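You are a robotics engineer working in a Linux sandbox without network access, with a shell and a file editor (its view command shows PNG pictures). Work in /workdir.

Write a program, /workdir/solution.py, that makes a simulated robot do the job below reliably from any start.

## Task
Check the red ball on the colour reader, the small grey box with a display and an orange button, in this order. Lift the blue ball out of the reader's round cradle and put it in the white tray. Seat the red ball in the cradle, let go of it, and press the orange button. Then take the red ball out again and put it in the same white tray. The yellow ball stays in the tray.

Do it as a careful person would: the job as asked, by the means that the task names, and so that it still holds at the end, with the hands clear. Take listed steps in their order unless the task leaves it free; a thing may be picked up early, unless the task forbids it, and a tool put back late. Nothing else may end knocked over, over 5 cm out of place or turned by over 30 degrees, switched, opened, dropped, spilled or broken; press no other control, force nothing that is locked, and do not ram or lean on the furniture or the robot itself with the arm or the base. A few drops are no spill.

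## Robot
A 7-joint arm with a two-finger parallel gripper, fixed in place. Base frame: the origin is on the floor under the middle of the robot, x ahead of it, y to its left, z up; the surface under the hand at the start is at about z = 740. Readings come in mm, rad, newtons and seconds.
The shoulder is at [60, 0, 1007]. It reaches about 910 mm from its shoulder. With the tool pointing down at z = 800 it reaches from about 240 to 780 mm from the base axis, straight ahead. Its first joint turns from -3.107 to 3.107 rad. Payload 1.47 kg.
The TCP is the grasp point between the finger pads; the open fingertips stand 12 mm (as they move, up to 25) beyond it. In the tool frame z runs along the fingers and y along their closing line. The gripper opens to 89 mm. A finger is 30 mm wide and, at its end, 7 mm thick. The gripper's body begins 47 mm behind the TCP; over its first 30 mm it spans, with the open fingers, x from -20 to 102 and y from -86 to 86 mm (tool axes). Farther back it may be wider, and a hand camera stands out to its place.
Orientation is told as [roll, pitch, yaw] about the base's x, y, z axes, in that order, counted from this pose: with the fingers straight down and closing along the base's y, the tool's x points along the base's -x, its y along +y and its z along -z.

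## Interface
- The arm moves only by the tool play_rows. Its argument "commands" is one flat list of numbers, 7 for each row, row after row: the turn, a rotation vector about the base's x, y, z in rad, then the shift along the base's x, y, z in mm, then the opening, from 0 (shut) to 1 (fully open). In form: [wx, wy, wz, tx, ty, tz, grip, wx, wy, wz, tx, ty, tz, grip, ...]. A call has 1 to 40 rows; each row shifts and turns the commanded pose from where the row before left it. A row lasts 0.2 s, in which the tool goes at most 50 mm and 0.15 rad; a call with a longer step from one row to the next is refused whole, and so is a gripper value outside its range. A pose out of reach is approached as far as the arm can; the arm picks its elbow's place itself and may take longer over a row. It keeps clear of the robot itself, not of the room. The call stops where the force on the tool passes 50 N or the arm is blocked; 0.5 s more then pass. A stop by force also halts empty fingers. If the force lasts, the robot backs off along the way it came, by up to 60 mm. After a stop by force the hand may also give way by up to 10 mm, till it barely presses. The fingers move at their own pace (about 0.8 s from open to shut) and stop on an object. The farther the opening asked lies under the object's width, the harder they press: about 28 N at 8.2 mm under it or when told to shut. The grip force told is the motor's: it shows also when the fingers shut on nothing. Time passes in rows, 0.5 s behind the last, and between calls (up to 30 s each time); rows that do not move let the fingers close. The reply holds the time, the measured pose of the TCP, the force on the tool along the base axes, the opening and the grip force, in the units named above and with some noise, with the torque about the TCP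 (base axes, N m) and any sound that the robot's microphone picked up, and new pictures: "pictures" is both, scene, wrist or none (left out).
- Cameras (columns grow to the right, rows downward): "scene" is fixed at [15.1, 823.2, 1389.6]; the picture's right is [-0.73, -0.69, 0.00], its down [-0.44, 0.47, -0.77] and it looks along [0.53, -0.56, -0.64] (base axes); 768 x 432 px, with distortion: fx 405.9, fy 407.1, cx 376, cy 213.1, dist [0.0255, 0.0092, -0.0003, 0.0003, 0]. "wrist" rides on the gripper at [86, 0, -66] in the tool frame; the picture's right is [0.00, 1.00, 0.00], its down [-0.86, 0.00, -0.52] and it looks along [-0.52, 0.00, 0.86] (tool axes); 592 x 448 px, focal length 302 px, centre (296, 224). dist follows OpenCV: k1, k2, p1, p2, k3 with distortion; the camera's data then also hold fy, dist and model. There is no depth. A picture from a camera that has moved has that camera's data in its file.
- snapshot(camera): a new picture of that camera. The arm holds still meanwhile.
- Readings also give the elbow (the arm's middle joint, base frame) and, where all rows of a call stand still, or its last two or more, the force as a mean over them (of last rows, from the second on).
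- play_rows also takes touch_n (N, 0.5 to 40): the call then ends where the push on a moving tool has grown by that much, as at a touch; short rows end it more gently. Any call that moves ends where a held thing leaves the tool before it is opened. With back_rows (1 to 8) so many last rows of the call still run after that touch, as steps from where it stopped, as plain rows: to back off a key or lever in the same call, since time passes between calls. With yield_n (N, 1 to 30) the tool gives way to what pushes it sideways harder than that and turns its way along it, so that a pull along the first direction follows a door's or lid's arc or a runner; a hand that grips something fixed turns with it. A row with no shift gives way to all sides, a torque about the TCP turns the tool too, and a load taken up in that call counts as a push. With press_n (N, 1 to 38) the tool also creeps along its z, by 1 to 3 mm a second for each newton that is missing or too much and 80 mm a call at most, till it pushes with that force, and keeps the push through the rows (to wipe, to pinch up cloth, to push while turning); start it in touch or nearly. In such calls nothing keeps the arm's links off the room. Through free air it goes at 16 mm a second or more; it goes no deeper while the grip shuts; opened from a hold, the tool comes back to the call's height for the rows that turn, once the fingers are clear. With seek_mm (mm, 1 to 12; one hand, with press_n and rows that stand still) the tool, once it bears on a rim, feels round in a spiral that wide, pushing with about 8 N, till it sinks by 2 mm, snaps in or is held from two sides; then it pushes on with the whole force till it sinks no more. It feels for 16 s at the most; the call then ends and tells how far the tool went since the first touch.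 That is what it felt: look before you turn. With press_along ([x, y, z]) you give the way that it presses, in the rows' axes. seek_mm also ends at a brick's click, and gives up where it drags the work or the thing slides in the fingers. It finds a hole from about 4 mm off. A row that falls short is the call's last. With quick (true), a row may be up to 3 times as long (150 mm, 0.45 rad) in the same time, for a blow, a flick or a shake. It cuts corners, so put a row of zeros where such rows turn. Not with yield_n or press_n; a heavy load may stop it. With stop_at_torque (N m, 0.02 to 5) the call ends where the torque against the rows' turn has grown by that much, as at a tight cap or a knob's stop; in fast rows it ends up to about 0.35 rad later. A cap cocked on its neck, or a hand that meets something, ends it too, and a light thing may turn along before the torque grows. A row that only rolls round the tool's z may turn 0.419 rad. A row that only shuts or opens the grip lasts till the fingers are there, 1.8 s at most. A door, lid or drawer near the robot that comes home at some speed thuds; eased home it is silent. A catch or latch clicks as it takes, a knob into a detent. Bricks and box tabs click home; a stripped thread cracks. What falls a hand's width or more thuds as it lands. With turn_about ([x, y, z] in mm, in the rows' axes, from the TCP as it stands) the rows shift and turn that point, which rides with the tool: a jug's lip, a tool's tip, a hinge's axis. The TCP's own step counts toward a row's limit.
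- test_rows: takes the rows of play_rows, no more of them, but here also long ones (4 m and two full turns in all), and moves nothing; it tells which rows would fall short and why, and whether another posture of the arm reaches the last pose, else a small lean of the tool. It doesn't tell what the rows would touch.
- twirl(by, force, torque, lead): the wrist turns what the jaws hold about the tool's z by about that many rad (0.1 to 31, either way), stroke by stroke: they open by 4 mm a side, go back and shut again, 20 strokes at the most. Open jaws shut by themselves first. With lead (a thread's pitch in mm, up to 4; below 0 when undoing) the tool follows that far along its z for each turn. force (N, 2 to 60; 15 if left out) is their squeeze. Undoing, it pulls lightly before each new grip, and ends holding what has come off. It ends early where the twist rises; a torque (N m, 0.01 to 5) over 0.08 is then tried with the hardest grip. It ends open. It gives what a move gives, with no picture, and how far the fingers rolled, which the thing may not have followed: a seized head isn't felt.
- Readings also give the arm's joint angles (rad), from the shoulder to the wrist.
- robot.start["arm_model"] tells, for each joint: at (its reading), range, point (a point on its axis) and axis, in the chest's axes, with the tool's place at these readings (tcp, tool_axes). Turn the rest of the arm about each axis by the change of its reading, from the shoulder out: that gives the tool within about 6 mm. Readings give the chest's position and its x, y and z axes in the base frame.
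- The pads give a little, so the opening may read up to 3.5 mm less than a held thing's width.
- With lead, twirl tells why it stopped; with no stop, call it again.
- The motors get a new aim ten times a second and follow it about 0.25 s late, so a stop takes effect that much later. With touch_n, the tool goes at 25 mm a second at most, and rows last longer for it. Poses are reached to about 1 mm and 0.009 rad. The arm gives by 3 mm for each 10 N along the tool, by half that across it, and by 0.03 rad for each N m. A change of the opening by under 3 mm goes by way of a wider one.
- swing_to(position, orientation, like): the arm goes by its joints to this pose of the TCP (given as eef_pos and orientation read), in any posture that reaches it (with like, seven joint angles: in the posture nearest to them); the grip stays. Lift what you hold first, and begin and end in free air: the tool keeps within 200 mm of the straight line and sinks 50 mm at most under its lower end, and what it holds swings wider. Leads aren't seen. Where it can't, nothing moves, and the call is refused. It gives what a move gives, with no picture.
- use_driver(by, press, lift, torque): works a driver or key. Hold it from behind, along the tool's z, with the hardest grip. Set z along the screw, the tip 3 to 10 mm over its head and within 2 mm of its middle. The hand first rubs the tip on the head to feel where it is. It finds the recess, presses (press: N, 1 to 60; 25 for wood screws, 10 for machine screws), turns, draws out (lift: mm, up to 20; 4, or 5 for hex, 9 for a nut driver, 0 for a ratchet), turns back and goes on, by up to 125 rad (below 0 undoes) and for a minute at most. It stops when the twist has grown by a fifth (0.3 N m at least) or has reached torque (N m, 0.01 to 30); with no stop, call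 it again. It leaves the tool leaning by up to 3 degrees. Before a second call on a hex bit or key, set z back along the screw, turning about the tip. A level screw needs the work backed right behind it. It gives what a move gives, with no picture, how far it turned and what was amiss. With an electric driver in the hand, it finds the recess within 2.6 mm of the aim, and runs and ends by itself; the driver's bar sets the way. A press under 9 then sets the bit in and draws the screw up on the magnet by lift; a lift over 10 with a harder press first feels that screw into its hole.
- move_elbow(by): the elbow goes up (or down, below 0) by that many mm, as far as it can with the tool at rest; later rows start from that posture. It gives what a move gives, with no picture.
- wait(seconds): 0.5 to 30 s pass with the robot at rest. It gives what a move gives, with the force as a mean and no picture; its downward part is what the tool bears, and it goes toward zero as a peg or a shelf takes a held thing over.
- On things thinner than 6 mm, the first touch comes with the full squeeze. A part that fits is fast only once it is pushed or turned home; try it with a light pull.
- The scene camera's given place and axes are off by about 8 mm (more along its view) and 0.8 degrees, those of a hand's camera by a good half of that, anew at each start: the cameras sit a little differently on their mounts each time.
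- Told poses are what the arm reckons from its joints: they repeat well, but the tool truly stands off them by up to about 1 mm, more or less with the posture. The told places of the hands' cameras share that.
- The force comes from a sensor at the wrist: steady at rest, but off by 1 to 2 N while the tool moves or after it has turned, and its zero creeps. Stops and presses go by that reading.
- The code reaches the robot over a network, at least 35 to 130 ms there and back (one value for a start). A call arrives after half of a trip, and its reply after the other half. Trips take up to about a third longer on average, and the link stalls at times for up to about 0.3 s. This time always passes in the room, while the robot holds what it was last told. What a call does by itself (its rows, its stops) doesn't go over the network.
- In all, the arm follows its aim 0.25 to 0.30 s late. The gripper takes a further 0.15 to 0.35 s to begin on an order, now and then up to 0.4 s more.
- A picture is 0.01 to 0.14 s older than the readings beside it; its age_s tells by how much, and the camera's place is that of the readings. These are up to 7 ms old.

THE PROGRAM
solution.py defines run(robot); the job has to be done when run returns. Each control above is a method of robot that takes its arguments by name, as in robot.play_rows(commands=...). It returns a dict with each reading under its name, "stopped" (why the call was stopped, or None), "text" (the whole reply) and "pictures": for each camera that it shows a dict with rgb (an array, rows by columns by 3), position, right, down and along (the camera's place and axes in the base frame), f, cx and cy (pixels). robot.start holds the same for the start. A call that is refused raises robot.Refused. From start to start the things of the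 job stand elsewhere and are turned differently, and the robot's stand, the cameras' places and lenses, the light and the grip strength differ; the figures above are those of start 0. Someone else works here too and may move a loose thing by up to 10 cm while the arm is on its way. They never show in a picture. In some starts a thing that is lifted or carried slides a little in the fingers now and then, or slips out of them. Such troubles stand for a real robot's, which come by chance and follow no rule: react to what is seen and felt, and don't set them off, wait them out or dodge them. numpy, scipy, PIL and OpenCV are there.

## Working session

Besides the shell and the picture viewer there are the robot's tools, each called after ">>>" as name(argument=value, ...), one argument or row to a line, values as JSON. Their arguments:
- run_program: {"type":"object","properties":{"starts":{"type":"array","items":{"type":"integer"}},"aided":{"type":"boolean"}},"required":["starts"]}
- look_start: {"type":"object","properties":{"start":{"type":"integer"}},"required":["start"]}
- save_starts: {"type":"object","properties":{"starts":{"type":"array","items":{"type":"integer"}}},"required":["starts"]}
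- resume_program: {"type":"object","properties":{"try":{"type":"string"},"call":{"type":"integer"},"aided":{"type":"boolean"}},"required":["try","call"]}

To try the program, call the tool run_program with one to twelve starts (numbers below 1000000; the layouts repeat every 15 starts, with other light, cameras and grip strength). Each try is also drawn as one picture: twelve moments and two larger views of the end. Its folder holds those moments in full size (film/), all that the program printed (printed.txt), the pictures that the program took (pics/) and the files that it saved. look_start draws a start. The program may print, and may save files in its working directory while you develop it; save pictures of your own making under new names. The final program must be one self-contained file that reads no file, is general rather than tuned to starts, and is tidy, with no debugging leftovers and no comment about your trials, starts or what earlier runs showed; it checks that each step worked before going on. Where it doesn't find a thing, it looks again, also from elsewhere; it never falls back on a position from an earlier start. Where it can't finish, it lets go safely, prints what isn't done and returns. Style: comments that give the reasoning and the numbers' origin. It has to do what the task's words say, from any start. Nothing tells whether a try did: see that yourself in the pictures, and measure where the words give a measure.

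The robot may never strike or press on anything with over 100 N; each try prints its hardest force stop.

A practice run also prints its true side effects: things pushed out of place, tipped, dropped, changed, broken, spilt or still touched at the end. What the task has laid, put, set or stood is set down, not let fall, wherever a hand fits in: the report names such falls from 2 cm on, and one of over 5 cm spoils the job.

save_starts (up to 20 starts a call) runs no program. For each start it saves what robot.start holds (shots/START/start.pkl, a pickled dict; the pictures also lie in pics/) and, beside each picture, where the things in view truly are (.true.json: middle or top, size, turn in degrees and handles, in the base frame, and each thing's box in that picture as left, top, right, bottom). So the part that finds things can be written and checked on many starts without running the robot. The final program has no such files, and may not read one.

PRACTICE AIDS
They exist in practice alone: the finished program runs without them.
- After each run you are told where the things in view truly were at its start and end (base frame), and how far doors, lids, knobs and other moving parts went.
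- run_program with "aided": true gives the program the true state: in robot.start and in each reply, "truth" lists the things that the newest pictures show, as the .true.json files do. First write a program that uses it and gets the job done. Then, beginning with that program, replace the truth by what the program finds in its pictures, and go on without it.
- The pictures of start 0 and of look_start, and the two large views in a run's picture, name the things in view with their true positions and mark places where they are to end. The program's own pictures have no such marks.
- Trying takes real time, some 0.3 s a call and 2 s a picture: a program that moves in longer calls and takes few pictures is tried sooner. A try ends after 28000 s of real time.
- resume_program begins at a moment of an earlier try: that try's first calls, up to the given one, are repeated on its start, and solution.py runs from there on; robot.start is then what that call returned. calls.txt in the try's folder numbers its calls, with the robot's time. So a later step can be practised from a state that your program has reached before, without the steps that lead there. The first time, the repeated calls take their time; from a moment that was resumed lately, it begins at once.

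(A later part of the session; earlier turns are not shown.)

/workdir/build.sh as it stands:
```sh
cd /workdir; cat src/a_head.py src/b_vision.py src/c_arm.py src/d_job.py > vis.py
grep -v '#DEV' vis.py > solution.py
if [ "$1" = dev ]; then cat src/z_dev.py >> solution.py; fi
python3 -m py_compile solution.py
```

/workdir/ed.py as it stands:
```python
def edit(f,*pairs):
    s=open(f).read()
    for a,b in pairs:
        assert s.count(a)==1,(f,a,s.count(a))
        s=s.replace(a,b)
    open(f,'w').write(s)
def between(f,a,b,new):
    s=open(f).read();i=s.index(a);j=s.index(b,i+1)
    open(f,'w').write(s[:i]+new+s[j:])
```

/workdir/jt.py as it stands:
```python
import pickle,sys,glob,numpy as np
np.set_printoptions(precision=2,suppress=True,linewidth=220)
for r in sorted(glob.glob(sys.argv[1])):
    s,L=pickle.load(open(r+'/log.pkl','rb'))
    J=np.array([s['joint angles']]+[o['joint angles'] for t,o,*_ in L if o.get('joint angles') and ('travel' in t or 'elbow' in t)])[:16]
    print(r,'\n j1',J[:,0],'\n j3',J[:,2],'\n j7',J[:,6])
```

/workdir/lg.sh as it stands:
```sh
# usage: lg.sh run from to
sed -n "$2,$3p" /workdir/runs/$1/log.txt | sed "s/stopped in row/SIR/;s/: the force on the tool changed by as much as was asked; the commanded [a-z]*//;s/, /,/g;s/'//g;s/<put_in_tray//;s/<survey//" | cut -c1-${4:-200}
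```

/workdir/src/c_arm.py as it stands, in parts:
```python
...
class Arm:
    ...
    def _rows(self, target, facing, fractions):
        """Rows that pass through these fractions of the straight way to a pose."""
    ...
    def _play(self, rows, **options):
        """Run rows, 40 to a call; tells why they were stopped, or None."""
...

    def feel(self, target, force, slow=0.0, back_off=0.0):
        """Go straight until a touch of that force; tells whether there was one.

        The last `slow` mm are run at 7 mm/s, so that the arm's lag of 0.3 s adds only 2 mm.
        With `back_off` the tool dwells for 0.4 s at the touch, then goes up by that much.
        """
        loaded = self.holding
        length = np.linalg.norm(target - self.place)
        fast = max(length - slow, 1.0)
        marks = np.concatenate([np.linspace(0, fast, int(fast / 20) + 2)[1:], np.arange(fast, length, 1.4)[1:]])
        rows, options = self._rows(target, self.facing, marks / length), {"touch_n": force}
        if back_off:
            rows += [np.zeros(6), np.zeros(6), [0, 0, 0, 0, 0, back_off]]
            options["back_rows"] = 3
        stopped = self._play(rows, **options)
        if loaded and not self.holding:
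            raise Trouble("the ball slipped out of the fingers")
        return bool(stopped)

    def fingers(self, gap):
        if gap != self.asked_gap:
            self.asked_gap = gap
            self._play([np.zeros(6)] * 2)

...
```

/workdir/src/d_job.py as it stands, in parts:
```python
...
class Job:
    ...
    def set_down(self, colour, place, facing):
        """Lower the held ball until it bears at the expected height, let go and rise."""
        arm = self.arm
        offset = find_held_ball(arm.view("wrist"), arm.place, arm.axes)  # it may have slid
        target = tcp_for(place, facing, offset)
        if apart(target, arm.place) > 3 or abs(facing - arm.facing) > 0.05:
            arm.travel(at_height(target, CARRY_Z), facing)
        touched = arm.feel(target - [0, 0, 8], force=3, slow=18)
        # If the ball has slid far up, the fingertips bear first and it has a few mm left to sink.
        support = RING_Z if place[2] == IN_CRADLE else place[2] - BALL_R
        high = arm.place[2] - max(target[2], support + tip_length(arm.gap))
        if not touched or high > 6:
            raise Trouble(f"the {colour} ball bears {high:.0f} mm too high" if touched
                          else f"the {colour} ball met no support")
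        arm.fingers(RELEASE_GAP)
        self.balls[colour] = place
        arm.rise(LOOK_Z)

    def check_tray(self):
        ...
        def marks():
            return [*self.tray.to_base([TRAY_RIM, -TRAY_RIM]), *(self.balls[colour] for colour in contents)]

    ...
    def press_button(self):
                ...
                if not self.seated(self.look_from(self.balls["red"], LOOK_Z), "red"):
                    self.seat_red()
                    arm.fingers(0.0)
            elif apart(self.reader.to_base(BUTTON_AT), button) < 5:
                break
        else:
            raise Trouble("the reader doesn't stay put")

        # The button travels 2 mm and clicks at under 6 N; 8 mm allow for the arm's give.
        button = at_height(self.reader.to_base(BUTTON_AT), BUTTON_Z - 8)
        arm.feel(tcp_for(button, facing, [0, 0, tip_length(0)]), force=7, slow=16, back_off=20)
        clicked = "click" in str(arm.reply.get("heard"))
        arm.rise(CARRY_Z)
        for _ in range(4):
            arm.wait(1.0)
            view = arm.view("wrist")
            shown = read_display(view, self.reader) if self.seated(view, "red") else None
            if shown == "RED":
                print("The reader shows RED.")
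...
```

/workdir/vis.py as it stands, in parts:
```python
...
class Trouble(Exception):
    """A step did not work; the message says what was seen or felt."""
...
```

>>> run_program(
  starts=[2,5,7,8,9,10],
  aided=true,
)

```text
start 2: the program crashed; ended at 31 s after 18 calls; force stops 0; side effects: blue ball is still touched; picture: runs/008_start2/film.png
truly, at the start (base frame, mm): blue ball middle [516.0, 262.0, 788.0], turned -45.0 degrees; balls tray top [415.0, 526.0, 743.0], turned -41.0 degrees; red ball middle [663.0, 143.0, 766.0], turned -45.0 degrees; colour reader cradle top [516.0, 262.0, 762.0], turned -45.0 degrees; read button middle [492.0, 193.0, 764.0], slid to -0.0 (shut 0.0, open 2.0); main keyboard first control key middle [641.0, -23.0, 757.0], slid to -0.0 (shut 0.0, open 4.0); main keyboard first shift key middle [658.0, -11.0, 757.0], slid to -0.0 (shut 0.0, open 4.0); main keyboard first system key middle [662.0, -34.0, 757.0], slid to -0.0 (shut 0.0, open 4.0); main keyboard caps lock key middle [663.0, 8.0, 757.0], slid to -0.0 (shut 0.0, open 4.0); main keyboard tab key middle [670.0, 26.0, 757.0], slid to -0.0 (shut 0.0, open 4.0); main keyboard first alt key middle [682.0, -46.0, 757.0], slid to -0.0 (shut 0.0, open 4.0); main keyboard letter z key middle [685.0, -26.0, 757.0], slid to -0.0 (shut 0.0, open 4.0); main keyboard grave key middle [676.0, 45.0, 757.0], slid to -0.0 (shut 0.0, open 4.0); main keyboard letter a key middle [686.0, -4.0, 757.0], slid to -0.0 (shut 0.0, open 4.0); main keyboard letter q key middle [691.0, 15.0, 757.0], slid to -0.0 (shut 0.0, open 4.0); main keyboard digit one key middle [692.0, 36.0, 757.0], slid to -0.0 (shut 0.0, open 4.0)
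truly, at the end (base frame, mm): blue ball middle [407.0, 512.0, 854.0], turned -62.0 degrees; balls tray top [415.0, 526.0, 743.0], turned -41.0 degrees; red ball middle [663.0, 143.0, 766.0], turned -45.0 degrees; colour reader cradle top [516.0, 262.0, 762.0], turned -45.0 degrees; read button middle [492.0, 193.0, 764.0], slid to -0.0 (shut 0.0, open 2.0); balls tray middle [415.0, 526.0, 757.0], turned -41.0 degrees; yellow ball middle [476.0, 495.0, 770.0], turned -41.0 degrees; colour reader middle [507.0, 253.0, 777.0], turned -45.0 degrees; spare keyboard space key middle [703.0, 586.0, 794.0], slid to -0.0 (shut 0.0, open 4.0); spare mouse middle [699.0, 443.0, 758.0], turned -129.0 degrees; spare mouse second button middle [711.0, 414.0, 764.0], slid to -0.0 (shut 0.0, open 1.0); spare mouse wheel middle [721.0, 425.0, 764.0], turned to -0.0 degrees (shut 0.0, open 360.0); spare keyboard second alt key middle [745.0, 531.0, 794.0], slid to -0.0 (shut 0.0, open 4.0); spare mouse main button middle [730.0, 437.0, 764.0], slid to -0.0 (shut 0.0, open 1.0); spare keyboard second system key middle [759.0, 512.0, 794.0], slid to -0.0 (shut 0.0, open 4.0); spare keyboard middle [779.0, 534.0, 842.0], turned -53.0 degrees
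truly, parts that move: read button slides from 0 (shut) to 2 (open) mm: -0 at the start, -0 to -0 on the way, -0 at the end; main keyboard first control key slides from 0 (shut) to 4 (open) mm: -0 at the start, -0 to -0 on the way, -0 at the end; main keyboard first shift key slides from 0 (shut) to 4 (open) mm: -0 at the start, -0 to -0 on the way, -0 at the end; main keyboard first system key slides from 0 (shut) to 4 (open) mm: -0 at the start, -0 to -0 on the way, -0 at the end; main keyboard caps lock key slides from 0 (shut) to 4 (open) mm: -0 at the start, -0 to -0 on the way, -0 at the end; main keyboard tab key slides from 0 (shut) to 4 (open) mm: -0 at the start, -0 to -0 on the way, -0 at the end; main keyboard first alt key slides from 0 (shut) to 4 (open) mm: -0 at the start, -0 to -0 on the way, -0 at the end; main keyboard letter z key slides from 0 (shut) to 4 (open) mm: -0 at the start, -0 to -0 on the way, -0 at the end
Traceback (most recent call last):
  File "solution.py", line 1083, in run
    _run(P())
    ~~~~^^^^^
  File "solution.py", line 1055, in run
    job.attempt(step)
    ~~~~~~~~~~~^^^^^^
  File "solution.py", line 1028, in attempt
    return step()
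  File "solution.py", line 1048, in <lambda>
    ("put the blue ball in the tray", lambda: job.put_in_tray("blue")),
                                              ~~~~~~~~~~~~~~~^^^^^^^^
  File "solution.py", line 950, in put_in_tray
    if self.check_tray():
       ~~~~~~~~~~~~~~~^^
  File "solution.py", line 937, in check_tray
    return apart(marks(), before).max() < 6
           ~~~~~^^^^^^^^^^^^^^^^^
  File "solution.py", line 75, in apart
    return np.linalg.norm(np.asarray(a)[..., :2] - np.asarray(b)[..., :2], axis=-1)
                          ~~~~~~~~~~^^^
ValueError: setting an array element with a sequence. The requested array has an inhomogeneous shape after 1 dimensions. The detected shape was (3,) + inhomogeneous part.

start 5: the program crashed; ended at 33 s after 18 calls; force stops 0; side effects: blue ball is still touched; picture: runs/008_start5/film.png
truly, at the start (base frame, mm): blue ball middle [551.0, 368.0, 788.0], turned -45.0 degrees; balls tray top [370.0, 622.0, 743.0], turned -13.0 degrees; red ball middle [699.0, 249.0, 766.0], turned -45.0 degrees; colour reader cradle top [551.0, 368.0, 762.0], turned -45.0 degrees; read button middle [527.0, 299.0, 764.0], slid to -0.0 (shut 0.0, open 2.0); main keyboard first control key middle [676.0, 83.0, 757.0], slid to -0.0 (shut 0.0, open 4.0); main keyboard first system key middle [697.0, 72.0, 757.0], slid to -0.0 (shut 0.0, open 4.0); main keyboard first shift key middle [694.0, 95.0, 757.0], slid to -0.0 (shut 0.0, open 4.0); main keyboard first alt key middle [718.0, 60.0, 757.0], slid to -0.0 (shut 0.0, open 4.0); main keyboard caps lock key middle [699.0, 114.0, 757.0], slid to -0.0 (shut 0.0, open 4.0); main keyboard letter z key middle [721.0, 80.0, 757.0], slid to -0.0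 (shut 0.0, open 4.0); main keyboard letter a key middle [722.0, 102.0, 757.0], slid to -0.0 (shut 0.0, open 4.0); main keyboard letter x key middle [737.0, 71.0, 757.0], slid to -0.0 (shut 0.0, open 4.0); main keyboard tab key middle [706.0, 132.0, 757.0], slid to -0.0 (shut 0.0, open 4.0); main keyboard letter s key middle [738.0, 92.0, 757.0], slid to -0.0 (shut 0.0, open 4.0); main keyboard letter c key middle [754.0, 62.0, 757.0], slid to -0.0 (shut 0.0, open 4.0)
truly, at the end (base frame, mm): blue ball middle [375.0, 617.0, 853.0], turned -47.0 degrees; balls tray top [370.0, 622.0, 743.0], turned -13.0 degrees; red ball middle [699.0, 249.0, 766.0], turned -45.0 degrees; colour reader cradle top [551.0, 368.0, 762.0], turned -45.0 degrees; read button middle [527.0, 299.0, 764.0], slid to -0.0 (shut 0.0, open 2.0); yellow ball middle [439.0, 625.0, 770.0], turned -13.0 degrees; balls tray middle [370.0, 622.0, 757.0], turned -13.0 degrees; link lead second plug middle [279.0, 866.0, 744.0], turned -152.0 degrees; colour reader middle [543.0, 359.0, 777.0], turned -45.0 degrees; spare mouse middle [735.0, 549.0, 758.0], turned -129.0 degrees; spare mouse second button middle [747.0, 520.0, 764.0], slid to -0.0 (shut 0.0, open 1.0); spare mouse wheel middle [756.0, 531.0, 764.0], turned to -0.0 degrees (shut 0.0, open 360.0); spare mouse main button middle [765.0, 543.0, 764.0], slid to -0.0 (shut 0.0, open 1.0); link lead middle [373.0, 1033.0, 813.0]; programming lead square plug middle [772.0, 454.0, 745.0], turned 138.0 degrees
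truly, parts that move: read button slides from 0 (shut) to 2 (open) mm: -0 at the start, -0 to -0 on the way, -0 at the end; main keyboard first control key slides from 0 (shut) to 4 (open) mm: -0 at the start, -0 to -0 on the way, -0 at the end; main keyboard first system key slides from 0 (shut) to 4 (open) mm: -0 at the start, -0 to -0 on the way, -0 at the end; main keyboard first shift key slides from 0 (shut) to 4 (open) mm: -0 at the start, -0 to -0 on the way, -0 at the end; main keyboard first alt key slides from 0 (shut) to 4 (open) mm: -0 at the start, -0 to -0 on the way, -0 at the end; main keyboard caps lock key slides from 0 (shut) to 4 (open) mm: -0 at the start, -0 to -0 on the way, -0 at the end; main keyboard letter z key slides from 0 (shut) to 4 (open) mm: -0 at the start, -0 to -0 on the way, -0 at the end; main keyboard letter a key slides from 0 (shut) to 4 (open) mm: -0 at the start, -0 to -0 on the way, -0 at the end
Traceback (most recent call last):
  File "solution.py", line 1083, in run
    _run(P())
    ~~~~^^^^^
  File "solution.py", line 1055, in run
    job.attempt(step)
    ~~~~~~~~~~~^^^^^^
  File "solution.py", line 1028, in attempt
    return step()
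  File "solution.py", line 1048, in <lambda>
    ("put the blue ball in the tray", lambda: job.put_in_tray("blue")),
                                              ~~~~~~~~~~~~~~~^^^^^^^^
  File "solution.py", line 950, in put_in_tray
    if self.check_tray():
       ~~~~~~~~~~~~~~~^^
  File "solution.py", line 937, in check_tray
    return apart(marks(), before).max() < 6
           ~~~~~^^^^^^^^^^^^^^^^^
  File "solution.py", line 75, in apart
    return np.linalg.norm(np.asarray(a)[..., :2] - np.asarray(b)[..., :2], axis=-1)
                          ~~~~~~~~~~^^^
ValueError: setting an array element with a sequence. The requested array has an inhomogeneous shape after 1 dimensions. The detected shape was (3,) + inhomogeneous part.

start 7: the program crashed; ended at 34 s after 18 calls; force stops 0; side effects: blue ball is still touched; picture: runs/008_start7/film.png
truly, at the start (base frame, mm): blue ball middle [551.0, 297.0, 788.0], turned -45.0 degrees; balls tray top [314.0, 521.0, 743.0], turned 168.0 degrees; red ball middle [699.0, 178.0, 766.0], turned -45.0 degrees; colour reader cradle top [551.0, 297.0, 762.0], turned -45.0 degrees; read button middle [527.0, 228.0, 764.0], slid to -0.0 (shut 0.0, open 2.0); yellow ball middle [245.0, 516.0, 770.0], turned 168.0 degrees; balls tray middle [314.0, 521.0, 757.0], turned 168.0 degrees
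truly, at the end (base frame, mm): blue ball middle [309.0, 526.0, 859.0], turned -55.0 degrees; balls tray top [314.0, 521.0, 743.0], turned 168.0 degrees; red ball middle [699.0, 178.0, 766.0], turned -45.0 degrees; colour reader cradle top [551.0, 297.0, 762.0], turned -45.0 degrees; read button middle [527.0, 228.0, 764.0], slid to -0.0 (shut 0.0, open 2.0); yellow ball middle [245.0, 516.0, 770.0], turned 168.0 degrees; balls tray middle [314.0, 521.0, 757.0], turned 168.0 degrees; link lead second plug middle [280.0, 795.0, 744.0], turned -152.0 degrees; colour reader middle [543.0, 288.0, 777.0], turned -45.0 degrees; spare keyboard first control key middle [668.0, 714.0, 794.0], slid to -0.0 (shut 0.0, open 4.0); spare keyboard first system key middle [682.0, 695.0, 794.0], slid to -0.0 (shut 0.0, open 4.0); spare keyboard first shift key middle [679.0, 710.0, 811.0], slid to -0.0 (shut 0.0, open 4.0); spare keyboard caps lock key middle [681.0, 718.0, 829.0], slid to -0.0 (shut 0.0, open 4.0); spare keyboard first alt key middle [696.0, 676.0, 794.0], slid to -0.0 (shut 0.0, open 4.0); spare keyboard letter z key middle [697.0, 685.0, 811.0], slid to -0.0 (shut 0.0, open 4.0); spare keyboard tab key middle [685.0, 724.0, 847.0], slid to -0.0 (shut 0.0, open 4.0)
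truly, parts that move: read button slides from 0 (shut) to 2 (open) mm: -0 at the start, -0 to -0 on the way, -0 at the end; spare mouse second button slides from 0 (shut) to 1 (open) mm: -0 at the start, -0 to -0 on the way, -0 at the end; spare mouse wheel turns from 0 (shut) to 360 (open) degrees: -0 at the start, -0 to -0 on the way, -0 at the end; main keyboard escape key slides from 0 (shut) to 4 (open) mm: -0 at the start, -0 to -0 on the way, -0 at the end; spare mouse main button slides from 0 (shut) to 1 (open) mm: -0 at the start, -0 to -0 on the way, -0 at the end; main keyboard grave key slides from 0 (shut) to 4 (open) mm: -0 at the start, -0 to -0 on the way, -0 at the end; spare monitor volume knob turns from 0 (shut) to 240 (open) degrees: 0 at the start, 0 to 0 on the way, 0 at the end; main keyboard function one key slides from 0 (shut) to 4 (open) mm: -0 at the start, -0 to -0 on the way, -0 at the end
Traceback (most recent call last):
  File "solution.py", line 1083, in run
    _run(P())
    ~~~~^^^^^
  File "solution.py", line 1055, in run
    job.attempt(step)
    ~~~~~~~~~~~^^^^^^
  File "solution.py", line 1028, in attempt
    return step()
  File "solution.py", line 1048, in <lambda>
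    ("put the blue ball in the tray", lambda: job.put_in_tray("blue")),
                                              ~~~~~~~~~~~~~~~^^^^^^^^
  File "solution.py", line 950, in put_in_tray
    if self.check_tray():
       ~~~~~~~~~~~~~~~^^
  File "solution.py", line 937, in check_tray
    return apart(marks(), before).max() < 6
           ~~~~~^^^^^^^^^^^^^^^^^
  File "solution.py", line 75, in apart
    return np.linalg.norm(np.asarray(a)[..., :2] - np.asarray(b)[..., :2], axis=-1)
                          ~~~~~~~~~~^^^
ValueError: setting an array element with a sequence. The requested array has an inhomogeneous shape after 1 dimensions. The detected shape was (3,) + inhomogeneous part.

start 8: the program crashed; ended at 31 s after 18 calls; force stops 0; side effects: blue ball is still touched; picture: runs/008_start8/film.png
truly, at the start (base frame, mm): blue ball middle [481.0, 297.0, 788.0], turned -45.0 degrees; balls tray top [238.0, 482.0, 743.0], turned 61.0 degrees; red ball middle [628.0, 178.0, 766.0], turned -45.0 degrees; colour reader cradle top [481.0, 297.0, 762.0], turned -45.0 degrees; read button middle [457.0, 228.0, 764.0], slid to -0.0 (shut 0.0, open 2.0); colour reader middle [472.0, 288.0, 777.0], turned -45.0 degrees; main keyboard first control key middle [605.0, 13.0, 757.0], slid to -0.0 (shut 0.0, open 4.0); main keyboard first shift key middle [623.0, 25.0, 757.0], slid to -0.0 (shut 0.0, open 4.0); main keyboard caps lock key middle [628.0, 44.0, 757.0], slid to -0.0 (shut 0.0, open 4.0); main keyboard tab key middle [635.0, 61.0, 757.0], slid to -0.0 (shut 0.0, open 4.0); main keyboard grave key middle [640.0, 80.0, 757.0], slid to -0.0 (shut 0.0, open 4.0); main keyboard first system key middle [626.0, 1.0, 757.0], slid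 to -0.0 (shut 0.0, open 4.0); main keyboard escape key middle [653.0, 104.0, 757.0], slid to -0.0 (shut 0.0, open 4.0); main keyboard digit one key middle [657.0, 71.0, 757.0], slid to -0.0 (shut 0.0, open 4.0); main keyboard letter a key middle [651.0, 31.0, 757.0], slid to -0.0 (shut 0.0, open 4.0); main keyboard letter q key middle [656.0, 50.0, 757.0], slid to -0.0 (shut 0.0, open 4.0)
truly, at the end (base frame, mm): blue ball middle [245.0, 486.0, 855.0], turned 20.0 degrees; balls tray top [238.0, 482.0, 743.0], turned 61.0 degrees; read button middle [457.0, 228.0, 764.0], slid to -0.0 (shut 0.0, open 2.0); yellow ball middle [255.0, 548.0, 770.0], turned 61.0 degrees; balls tray middle [238.0, 482.0, 757.0], turned 61.0 degrees; colour reader middle [472.0, 288.0, 777.0], turned -45.0 degrees; link lead second plug middle [209.0, 795.0, 744.0], turned -152.0 degrees; spare keyboard first control key middle [597.0, 714.0, 794.0], slid to -0.0 (shut 0.0, open 4.0); spare keyboard first system key middle [611.0, 695.0, 794.0], slid to -0.0 (shut 0.0, open 4.0); spare keyboard first shift key middle [608.0, 710.0, 811.0], slid to -0.0 (shut 0.0, open 4.0); spare mouse middle [664.0, 478.0, 758.0], turned -129.0 degrees; spare keyboard first alt key middle [626.0, 676.0, 794.0], slid to -0.0 (shut 0.0, open 4.0); spare keyboard letter z key middle [627.0, 685.0, 811.0], slid to -0.0 (shut 0.0, open 4.0); spare keyboard caps lock key middle [610.0, 718.0, 829.0], slid to -0.0 (shut 0.0, open 4.0); spare keyboard letter a key middle [626.0, 697.0, 829.0], slid to -0.0 (shut 0.0, open 4.0); spare keyboard letter x key middle [638.0, 670.0, 811.0], slid to -0.0 (shut 0.0, open 4.0)
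truly, parts that move: read button slides from 0 (shut) to 2 (open) mm: -0 at the start, -0 to -0 on the way, -0 at the end; main keyboard first control key slides from 0 (shut) to 4 (open) mm: -0 at the start, -0 to -0 on the way, -0 at the end; main keyboard first shift key slides from 0 (shut) to 4 (open) mm: -0 at the start, -0 to -0 on the way, -0 at the end; main keyboard caps lock key slides from 0 (shut) to 4 (open) mm: -0 at the start, -0 to -0 on the way, -0 at the end; main keyboard tab key slides from 0 (shut) to 4 (open) mm: -0 at the start, -0 to -0 on the way, -0 at the end; main keyboard grave key slides from 0 (shut) to 4 (open) mm: -0 at the start, -0 to -0 on the way, -0 at the end; main keyboard first system key slides from 0 (shut) to 4 (open) mm: -0 at the start, -0 to -0 on the way, -0 at the end; main keyboard escape key slides from 0 (shut) to 4 (open) mm: -0 at the start, -0 to -0 on the way, -0 at the end
Traceback (most recent call last):
  File "solution.py", line 1083, in run
    _run(P())
    ~~~~^^^^^
  File "solution.py", line 1055, in run
    job.attempt(step)
    ~~~~~~~~~~~^^^^^^
  File "solution.py", line 1028, in attempt
    return step()
  File "solution.py", line 1048, in <lambda>
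    ("put the blue ball in the tray", lambda: job.put_in_tray("blue")),
                                              ~~~~~~~~~~~~~~~^^^^^^^^
  File "solution.py", line 950, in put_in_tray
    if self.check_tray():
       ~~~~~~~~~~~~~~~^^
  File "solution.py", line 937, in check_tray
    return apart(marks(), before).max() < 6
           ~~~~~^^^^^^^^^^^^^^^^^
  File "solution.py", line 75, in apart
    return np.linalg.norm(np.asarray(a)[..., :2] - np.asarray(b)[..., :2], axis=-1)
                          ~~~~~~~~~~^^^
ValueError: setting an array element with a sequence. The requested array has an inhomogeneous shape after 1 dimensions. The detected shape was (3,) + inhomogeneous part.

start 9: the program crashed; ended at 30 s after 18 calls; force stops 0; side effects: blue ball is still touched; picture: runs/008_start9/film.png
truly, at the start (base frame, mm): blue ball middle [551.0, 368.0, 788.0], turned -45.0 degrees; balls tray top [335.0, 481.0, 743.0], turned 117.0 degrees; red ball middle [699.0, 249.0, 766.0], turned -45.0 degrees; colour reader cradle top [551.0, 368.0, 762.0], turned -45.0 degrees; read button middle [527.0, 299.0, 764.0], slid to -0.0 (shut 0.0, open 2.0); yellow ball middle [289.0, 532.0, 770.0], turned 117.0 degrees; balls tray middle [335.0, 481.0, 757.0], turned 117.0 degrees
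truly, at the end (base frame, mm): blue ball middle [343.0, 489.0, 854.0], turned -93.0 degrees; balls tray top [335.0, 481.0, 743.0], turned 117.0 degrees; red ball middle [699.0, 249.0, 766.0], turned -45.0 degrees; colour reader cradle top [551.0, 368.0, 762.0], turned -45.0 degrees; read button middle [527.0, 299.0, 764.0], slid to -0.0 (shut 0.0, open 2.0); yellow ball middle [289.0, 532.0, 770.0], turned 117.0 degrees; balls tray middle [335.0, 481.0, 757.0], turned 117.0 degrees; colour reader middle [543.0, 359.0, 777.0], turned -45.0 degrees; spare mouse middle [735.0, 549.0, 758.0], turned -129.0 degrees; spare mouse second button middle [747.0, 520.0, 764.0], slid to -0.0 (shut 0.0, open 1.0); spare mouse wheel middle [756.0, 531.0, 764.0], turned to -0.0 degrees (shut 0.0, open 360.0); spare mouse main button middle [765.0, 543.0, 764.0], slid to -0.0 (shut 0.0, open 1.0); programming lead square plug middle [772.0, 454.0, 745.0], turned 138.0 degrees
truly, parts that move: read button slides from 0 (shut) to 2 (open) mm: -0 at the start, -0 to -0 on the way, -0 at the end; spare mouse second button slides from 0 (shut) to 1 (open) mm: -0 at the start, -0 to -0 on the way, -0 at the end; main keyboard escape key slides from 0 (shut) to 4 (open) mm: -0 at the start, -0 to -0 on the way, -0 at the end; main keyboard grave key slides from 0 (shut) to 4 (open) mm: -0 at the start, -0 to -0 on the way, -0 at the end; spare mouse wheel turns from 0 (shut) to 360 (open) degrees: -0 at the start, -0 to -0 on the way, -0 at the end; main keyboard tab key slides from 0 (shut) to 4 (open) mm: -0 at the start, -0 to -0 on the way, -0 at the end; spare mouse main button slides from 0 (shut) to 1 (open) mm: -0 at the start, -0 to -0 on the way, -0 at the end; main keyboard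 digit one key slides from 0 (shut) to 4 (open) mm: -0 at the start, -0 to -0 on the way, -0 at the end
Traceback (most recent call last):
  File "solution.py", line 1083, in run
    _run(P())
    ~~~~^^^^^
  File "solution.py", line 1055, in run
    job.attempt(step)
    ~~~~~~~~~~~^^^^^^
  File "solution.py", line 1028, in attempt
    return step()
  File "solution.py", line 1048, in <lambda>
    ("put the blue ball in the tray", lambda: job.put_in_tray("blue")),
                                              ~~~~~~~~~~~~~~~^^^^^^^^
  File "solution.py", line 950, in put_in_tray
    if self.check_tray():
       ~~~~~~~~~~~~~~~^^
  File "solution.py", line 937, in check_tray
    return apart(marks(), before).max() < 6
           ~~~~~^^^^^^^^^^^^^^^^^
  File "solution.py", line 75, in apart
    return np.linalg.norm(np.asarray(a)[..., :2] - np.asarray(b)[..., :2], axis=-1)
                          ~~~~~~~~~~^^^
ValueError: setting an array element with a sequence. The requested array has an inhomogeneous shape after 1 dimensions. The detected shape was (3,) + inhomogeneous part.

start 10: the program crashed; ended at 33 s after 18 calls; force stops 0; side effects: blue ball is still touched; picture: runs/008_start10/film.png
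truly, at the start (base frame, mm): blue ball middle [552.0, 297.0, 788.0], turned -45.0 degrees; balls tray top [320.0, 429.0, 743.0], turned 132.0 degrees; red ball middle [699.0, 178.0, 766.0], turned -45.0 degrees; colour reader cradle top [552.0, 297.0, 762.0], turned -45.0 degrees; read button middle [528.0, 228.0, 764.0], slid to -0.0 (shut 0.0, open 2.0); main keyboard first control key middle [676.0, 12.0, 757.0], slid to -0.0 (shut 0.0, open 4.0); main keyboard first system key middle [697.0, 1.0, 757.0], slid to -0.0 (shut 0.0, open 4.0); main keyboard first shift key middle [694.0, 24.0, 757.0], slid to -0.0 (shut 0.0, open 4.0); main keyboard caps lock key middle [699.0, 43.0, 757.0], slid to -0.0 (shut 0.0, open 4.0)
truly, at the end (base frame, mm): blue ball middle [323.0, 440.0, 854.0], turned -77.0 degrees; balls tray top [320.0, 429.0, 743.0], turned 132.0 degrees; red ball middle [699.0, 178.0, 766.0], turned -45.0 degrees; colour reader cradle top [552.0, 297.0, 762.0], turned -45.0 degrees; read button middle [528.0, 228.0, 764.0], slid to -0.0 (shut 0.0, open 2.0); yellow ball middle [263.0, 467.0, 770.0], turned 132.0 degrees; balls tray middle [320.0, 429.0, 757.0], turned 132.0 degrees; colour reader middle [543.0, 288.0, 777.0], turned -45.0 degrees; link lead second plug middle [280.0, 795.0, 744.0], turned -152.0 degrees; spare mouse middle [735.0, 478.0, 758.0], turned -129.0 degrees; spare mouse second button middle [747.0, 449.0, 764.0], slid to -0.0 (shut 0.0, open 1.0)
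truly, parts that move: read button slides from 0 (shut) to 2 (open) mm: -0 at the start, -0 to -0 on the way, -0 at the end; main keyboard first control key slides from 0 (shut) to 4 (open) mm: -0 at the start, -0 to -0 on the way, -0 at the end; main keyboard first system key slides from 0 (shut) to 4 (open) mm: -0 at the start, -0 to -0 on the way, -0 at the end; main keyboard first shift key slides from 0 (shut) to 4 (open) mm: -0 at the start, -0 to -0 on the way, -0 at the end; main keyboard caps lock key slides from 0 (shut) to 4 (open) mm: -0 at the start, -0 to -0 on the way, -0 at the end; spare mouse second button slides from 0 (shut) to 1 (open) mm: -0 at the start, -0 to -0 on the way, -0 at the end; spare mouse wheel turns from 0 (shut) to 360 (open) degrees: -0 at the start, -0 to -0 on the way, -0 at the end; spare mouse main button slides from 0 (shut) to 1 (open) mm: -0 at the start, -0 to -0 on the way, -0 at the end
Traceback (most recent call last):
  File "solution.py", line 1083, in run
    _run(P())
    ~~~~^^^^^
  File "solution.py", line 1055, in run
    job.attempt(step)
    ~~~~~~~~~~~^^^^^^
  File "solution.py", line 1028, in attempt
    return step()
  File "solution.py", line 1048, in <lambda>
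    ("put the blue ball in the tray", lambda: job.put_in_tray("blue")),
                                              ~~~~~~~~~~~~~~~^^^^^^^^
  File "solution.py", line 950, in put_in_tray
    if self.check_tray():
       ~~~~~~~~~~~~~~~^^
  File "solution.py", line 937, in check_tray
    return apart(marks(), before).max() < 6
           ~~~~~^^^^^^^^^^^^^^^^^
  File "solution.py", line 75, in apart
    return np.linalg.norm(np.asarray(a)[..., :2] - np.asarray(b)[..., :2], axis=-1)
                          ~~~~~~~~~~^^^
ValueError: setting an array element with a sequence. The requested array has an inhomogeneous shape after 1 dimensions. The detected shape was (3,) + inhomogeneous part.
```

```bash
cd /workdir && sed -i 's/\*(self.balls\[colour\] for colour in contents)/*(self.balls[colour][:2] for colour in contents)/' src/d_job.py && sh build.sh dev && python3 jt.py 'runs/008*'
```

```text
runs/008_start10 
 j1 [-1.42  0.61  0.28  0.68] 
 j3 [0.83 0.56 0.31 0.38] 
 j7 [ 2.44  0.67 -0.14  0.9 ]
runs/008_start2 
 j1 [1.33 0.81 0.5  0.92] 
 j3 [-0.96  0.08  0.03  0.08] 
 j7 [-2.58  0.37 -0.25  0.53]
runs/008_start5 
 j1 [-1.63  0.84  0.36  0.92] 
 j3 [1.04 0.36 0.38 0.36] 
 j7 [2.42 0.51 0.01 0.46]
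runs/008_start7 
 j1 [1.14 1.19 0.72 1.22] 
 j3 [ 0.03  0.04 -0.21 -0.1 ] 
 j7 [-1.98  0.71 -0.31  0.47]
runs/008_start8 
 j1 [1.15 0.99 0.55 0.86] 
 j3 [-0.6   0.28  0.07  0.37] 
 j7 [-2.48  0.67 -0.15 -0.61]
runs/008_start9 
 j1 [1.32 1.24 0.81 1.32] 
 j3 [ 0.02 -0.09 -0.22 -0.31] 
 j7 [-1.8   0.48 -0.23  0.99]
```

>>> run_program(
  starts=[7],
  aided=true,
)

```text
start 7: the program ran to its end; ended at 107 s after 60 calls; force stops 0; side effects: none; picture: runs/009_start7/film.png
truly, at the start (base frame, mm): blue ball middle [551.0, 297.0, 788.0], turned -45.0 degrees; balls tray top [314.0, 521.0, 743.0], turned 168.0 degrees; red ball middle [699.0, 178.0, 766.0], turned -45.0 degrees; colour reader cradle top [551.0, 297.0, 762.0], turned -45.0 degrees; read button middle [527.0, 228.0, 764.0], slid to -0.0 (shut 0.0, open 2.0); yellow ball middle [245.0, 516.0, 770.0], turned 168.0 degrees; balls tray middle [314.0, 521.0, 757.0], turned 168.0 degrees
truly, at the end (base frame, mm): blue ball middle [310.0, 525.0, 770.0], turned -55.0 degrees; balls tray top [314.0, 521.0, 743.0], turned 168.0 degrees; red ball middle [370.0, 508.0, 770.0], turned -33.0 degrees; colour reader cradle top [552.0, 297.0, 762.0], turned -45.0 degrees; read button middle [528.0, 228.0, 764.0], slid to -0.0 (shut 0.0, open 2.0); yellow ball middle [246.0, 516.0, 770.0], turned 168.0 degrees; balls tray middle [314.0, 521.0, 757.0], turned 168.0 degrees; link lead second plug middle [280.0, 795.0, 744.0], turned -152.0 degrees; colour reader middle [543.0, 288.0, 777.0], turned -45.0 degrees
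truly, parts that move: read button slides from 0 (shut) to 2 (open) mm: -0 at the start, -0 to -0 on the way, -0 at the end; spare mouse second button slides from 0 (shut) to 1 (open) mm: -0 at the start, -0 to -0 on the way, -0 at the end; spare mouse wheel turns from 0 (shut) to 360 (open) degrees: -0 at the start, -0 to -0 on the way, -0 at the end; main keyboard escape key slides from 0 (shut) to 4 (open) mm: -0 at the start, -0 to -0 on the way, -0 at the end; spare mouse main button slides from 0 (shut) to 1 (open) mm: -0 at the start, -0 to -0 on the way, -0 at the end; main keyboard grave key slides from 0 (shut) to 4 (open) mm: -0 at the start, -0 to -0 on the way, -0 at the end; spare monitor volume knob turns from 0 (shut) to 240 (open) degrees: 0 at the start, 0 to 0 on the way, 0 at the end; main keyboard function one key slides from 0 (shut) to 4 (open) mm: -0 at the start, -0 to -0 on the way, -0 at the end
The reader shows RED.
Done: the red ball was checked and lies in the tray with the blue and the yellow one.
```

```bash
cd /workdir && python3 - <<'E'
import pickle,glob
for r in ['007_start1','007_start4','007_start5','007_start6','009_start7']:
    s,L=pickle.load(open(f'runs/{r}/log.pkl','rb'))
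    for t,o,*_ in L:
        if t.startswith('feel<press'): print(r,o['eef_pos'],o['wrist_force'],o['stopped'],o.get('heard'))
print(o['text'] if 0 else '')
E
grep -n "back_rows" runs/009_start7/calls.txt | cut -c1-300; sh lg.sh 009_start7 16 24 170
```

```text
007_start1 [563.5, 262.5, 789.1] [1.1, 1.1, 1.5] stopped in row 16: the force on the tool changed by as much as was asked; the commanded pose now lies on the row's line, as far along as the tool got click
007_start4 [491.8, 191.7, 808.2] [-0.2, 0.0, -0.1] None click
007_start5 [528.5, 297.9, 788.5] [-0.1, 0.4, 1.8] stopped in row 16: the force on the tool changed by as much as was asked; the commanded pose now lies on the row's line, as far along as the tool got click
007_start6 [528.4, 227.4, 788.2] [-0.3, -0.1, 2.0] stopped in row 16: the force on the tool changed by as much as was asked; the commanded pose now lies on the row's line, as far along as the tool got click
009_start7 [527.4, 226.7, 807.2] [-0.3, -0.3, -0.6] None click

16 move<rise<pick  27.9 [552.2,295.5,865.6] F [0.2,-0.4,-0.5] gap 51.6 22.7   
17 move<travel  33.1 [309.3,526.6,865.1] F [0.2,0.0,-0.5] gap 51.6 22.9   
18 view<check_tray wrist None None F None gap None None   {blul: [310,527,854],baly: [314,521,757],redl: [699,178,766],cole: [551,297,762],yell: [245,516,770]}
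19 feel<set_down  38.4 [309.0,524.4,781.6] F [0.1,0.0,0.4] gap 51.6 22.6 SIR 12  
20 fingers<set_down  39.8 [309.0,524.4,781.6] F [0.0,0.0,0.2] gap 63.9 0.0   
21 move<rise<set_down  41.4 [308.1,523.5,889.6] F [0.0,0.0,-0.3] gap 63.9 0.0   
22 view<check_tray wrist None None F None gap None None   {blul: [310,525,770],baly: [314,521,757],redl: [699,178,766],cole: [551,297,762],yell: [245,516,770]}
23 fingers<pick<seat_red  42.9 [308.2,523.8,889.7] F [0.0,-0.1,0.1] gap 72.0 0.1   
24 move<travel<look_from<pick<seat_red  47.1 [699.2,178.6,889.9] F [0.1,-0.2,0.2] gap 72.0 0.0   
```

View /workdir/runs/009_start7/film.png

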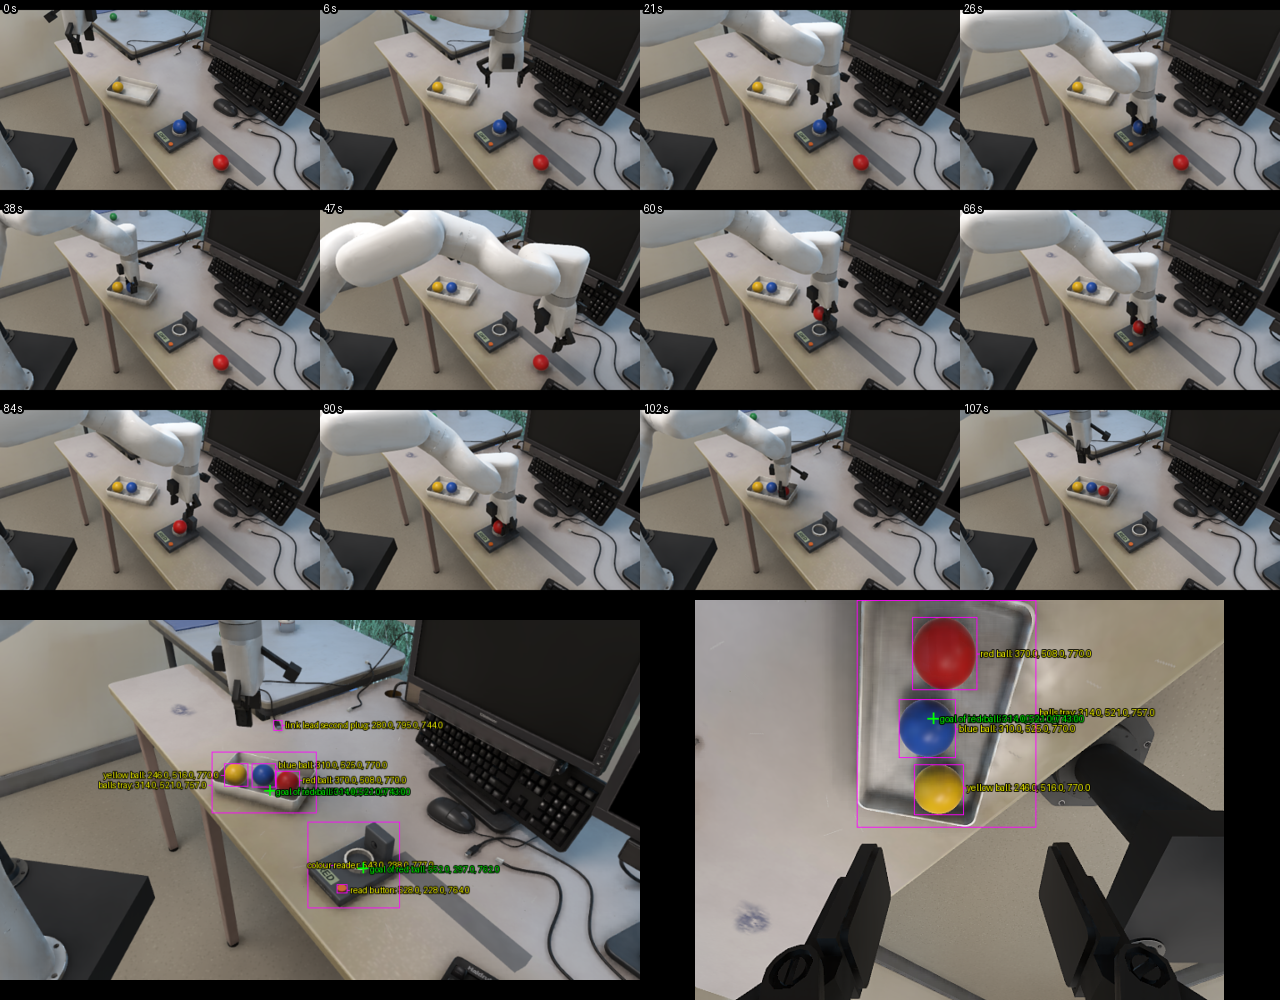

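```bash
cd /workdir && python3 - <<'E'
from ed import *
between('src/c_arm.py',"    def feel(self","    def fingers",'''    def feel(self, target, force, slow=0.0):
        """Go straight until a touch of that force; tells whether there was one.

        The last `slow` mm are run at 7 mm/s, so that the arm's lag of 0.3 s adds only 2 mm.
        """
        loaded = self.holding
        length = np.linalg.norm(target - self.place)
        fast = max(length - slow, 1.0)
        marks = np.concatenate([np.linspace(0, fast, int(fast / 20) + 2)[1:], np.arange(fast, length, 1.4)[1:]])
        stopped = self._play(self._rows(target, self.facing, marks / length), touch_n=force)
        if loaded and not self.holding:
            raise Trouble("the ball slipped out of the fingers")
        return bool(stopped)

''')
edit('src/d_job.py',(", slow=16, back_off=20)",", slow=18)"),("8 mm allow for the arm's give.","10 mm allow for the arm's give."),("BUTTON_Z - 8)","BUTTON_Z - 10)"))
E
sh build.sh dev
```

```text
(no output)
```

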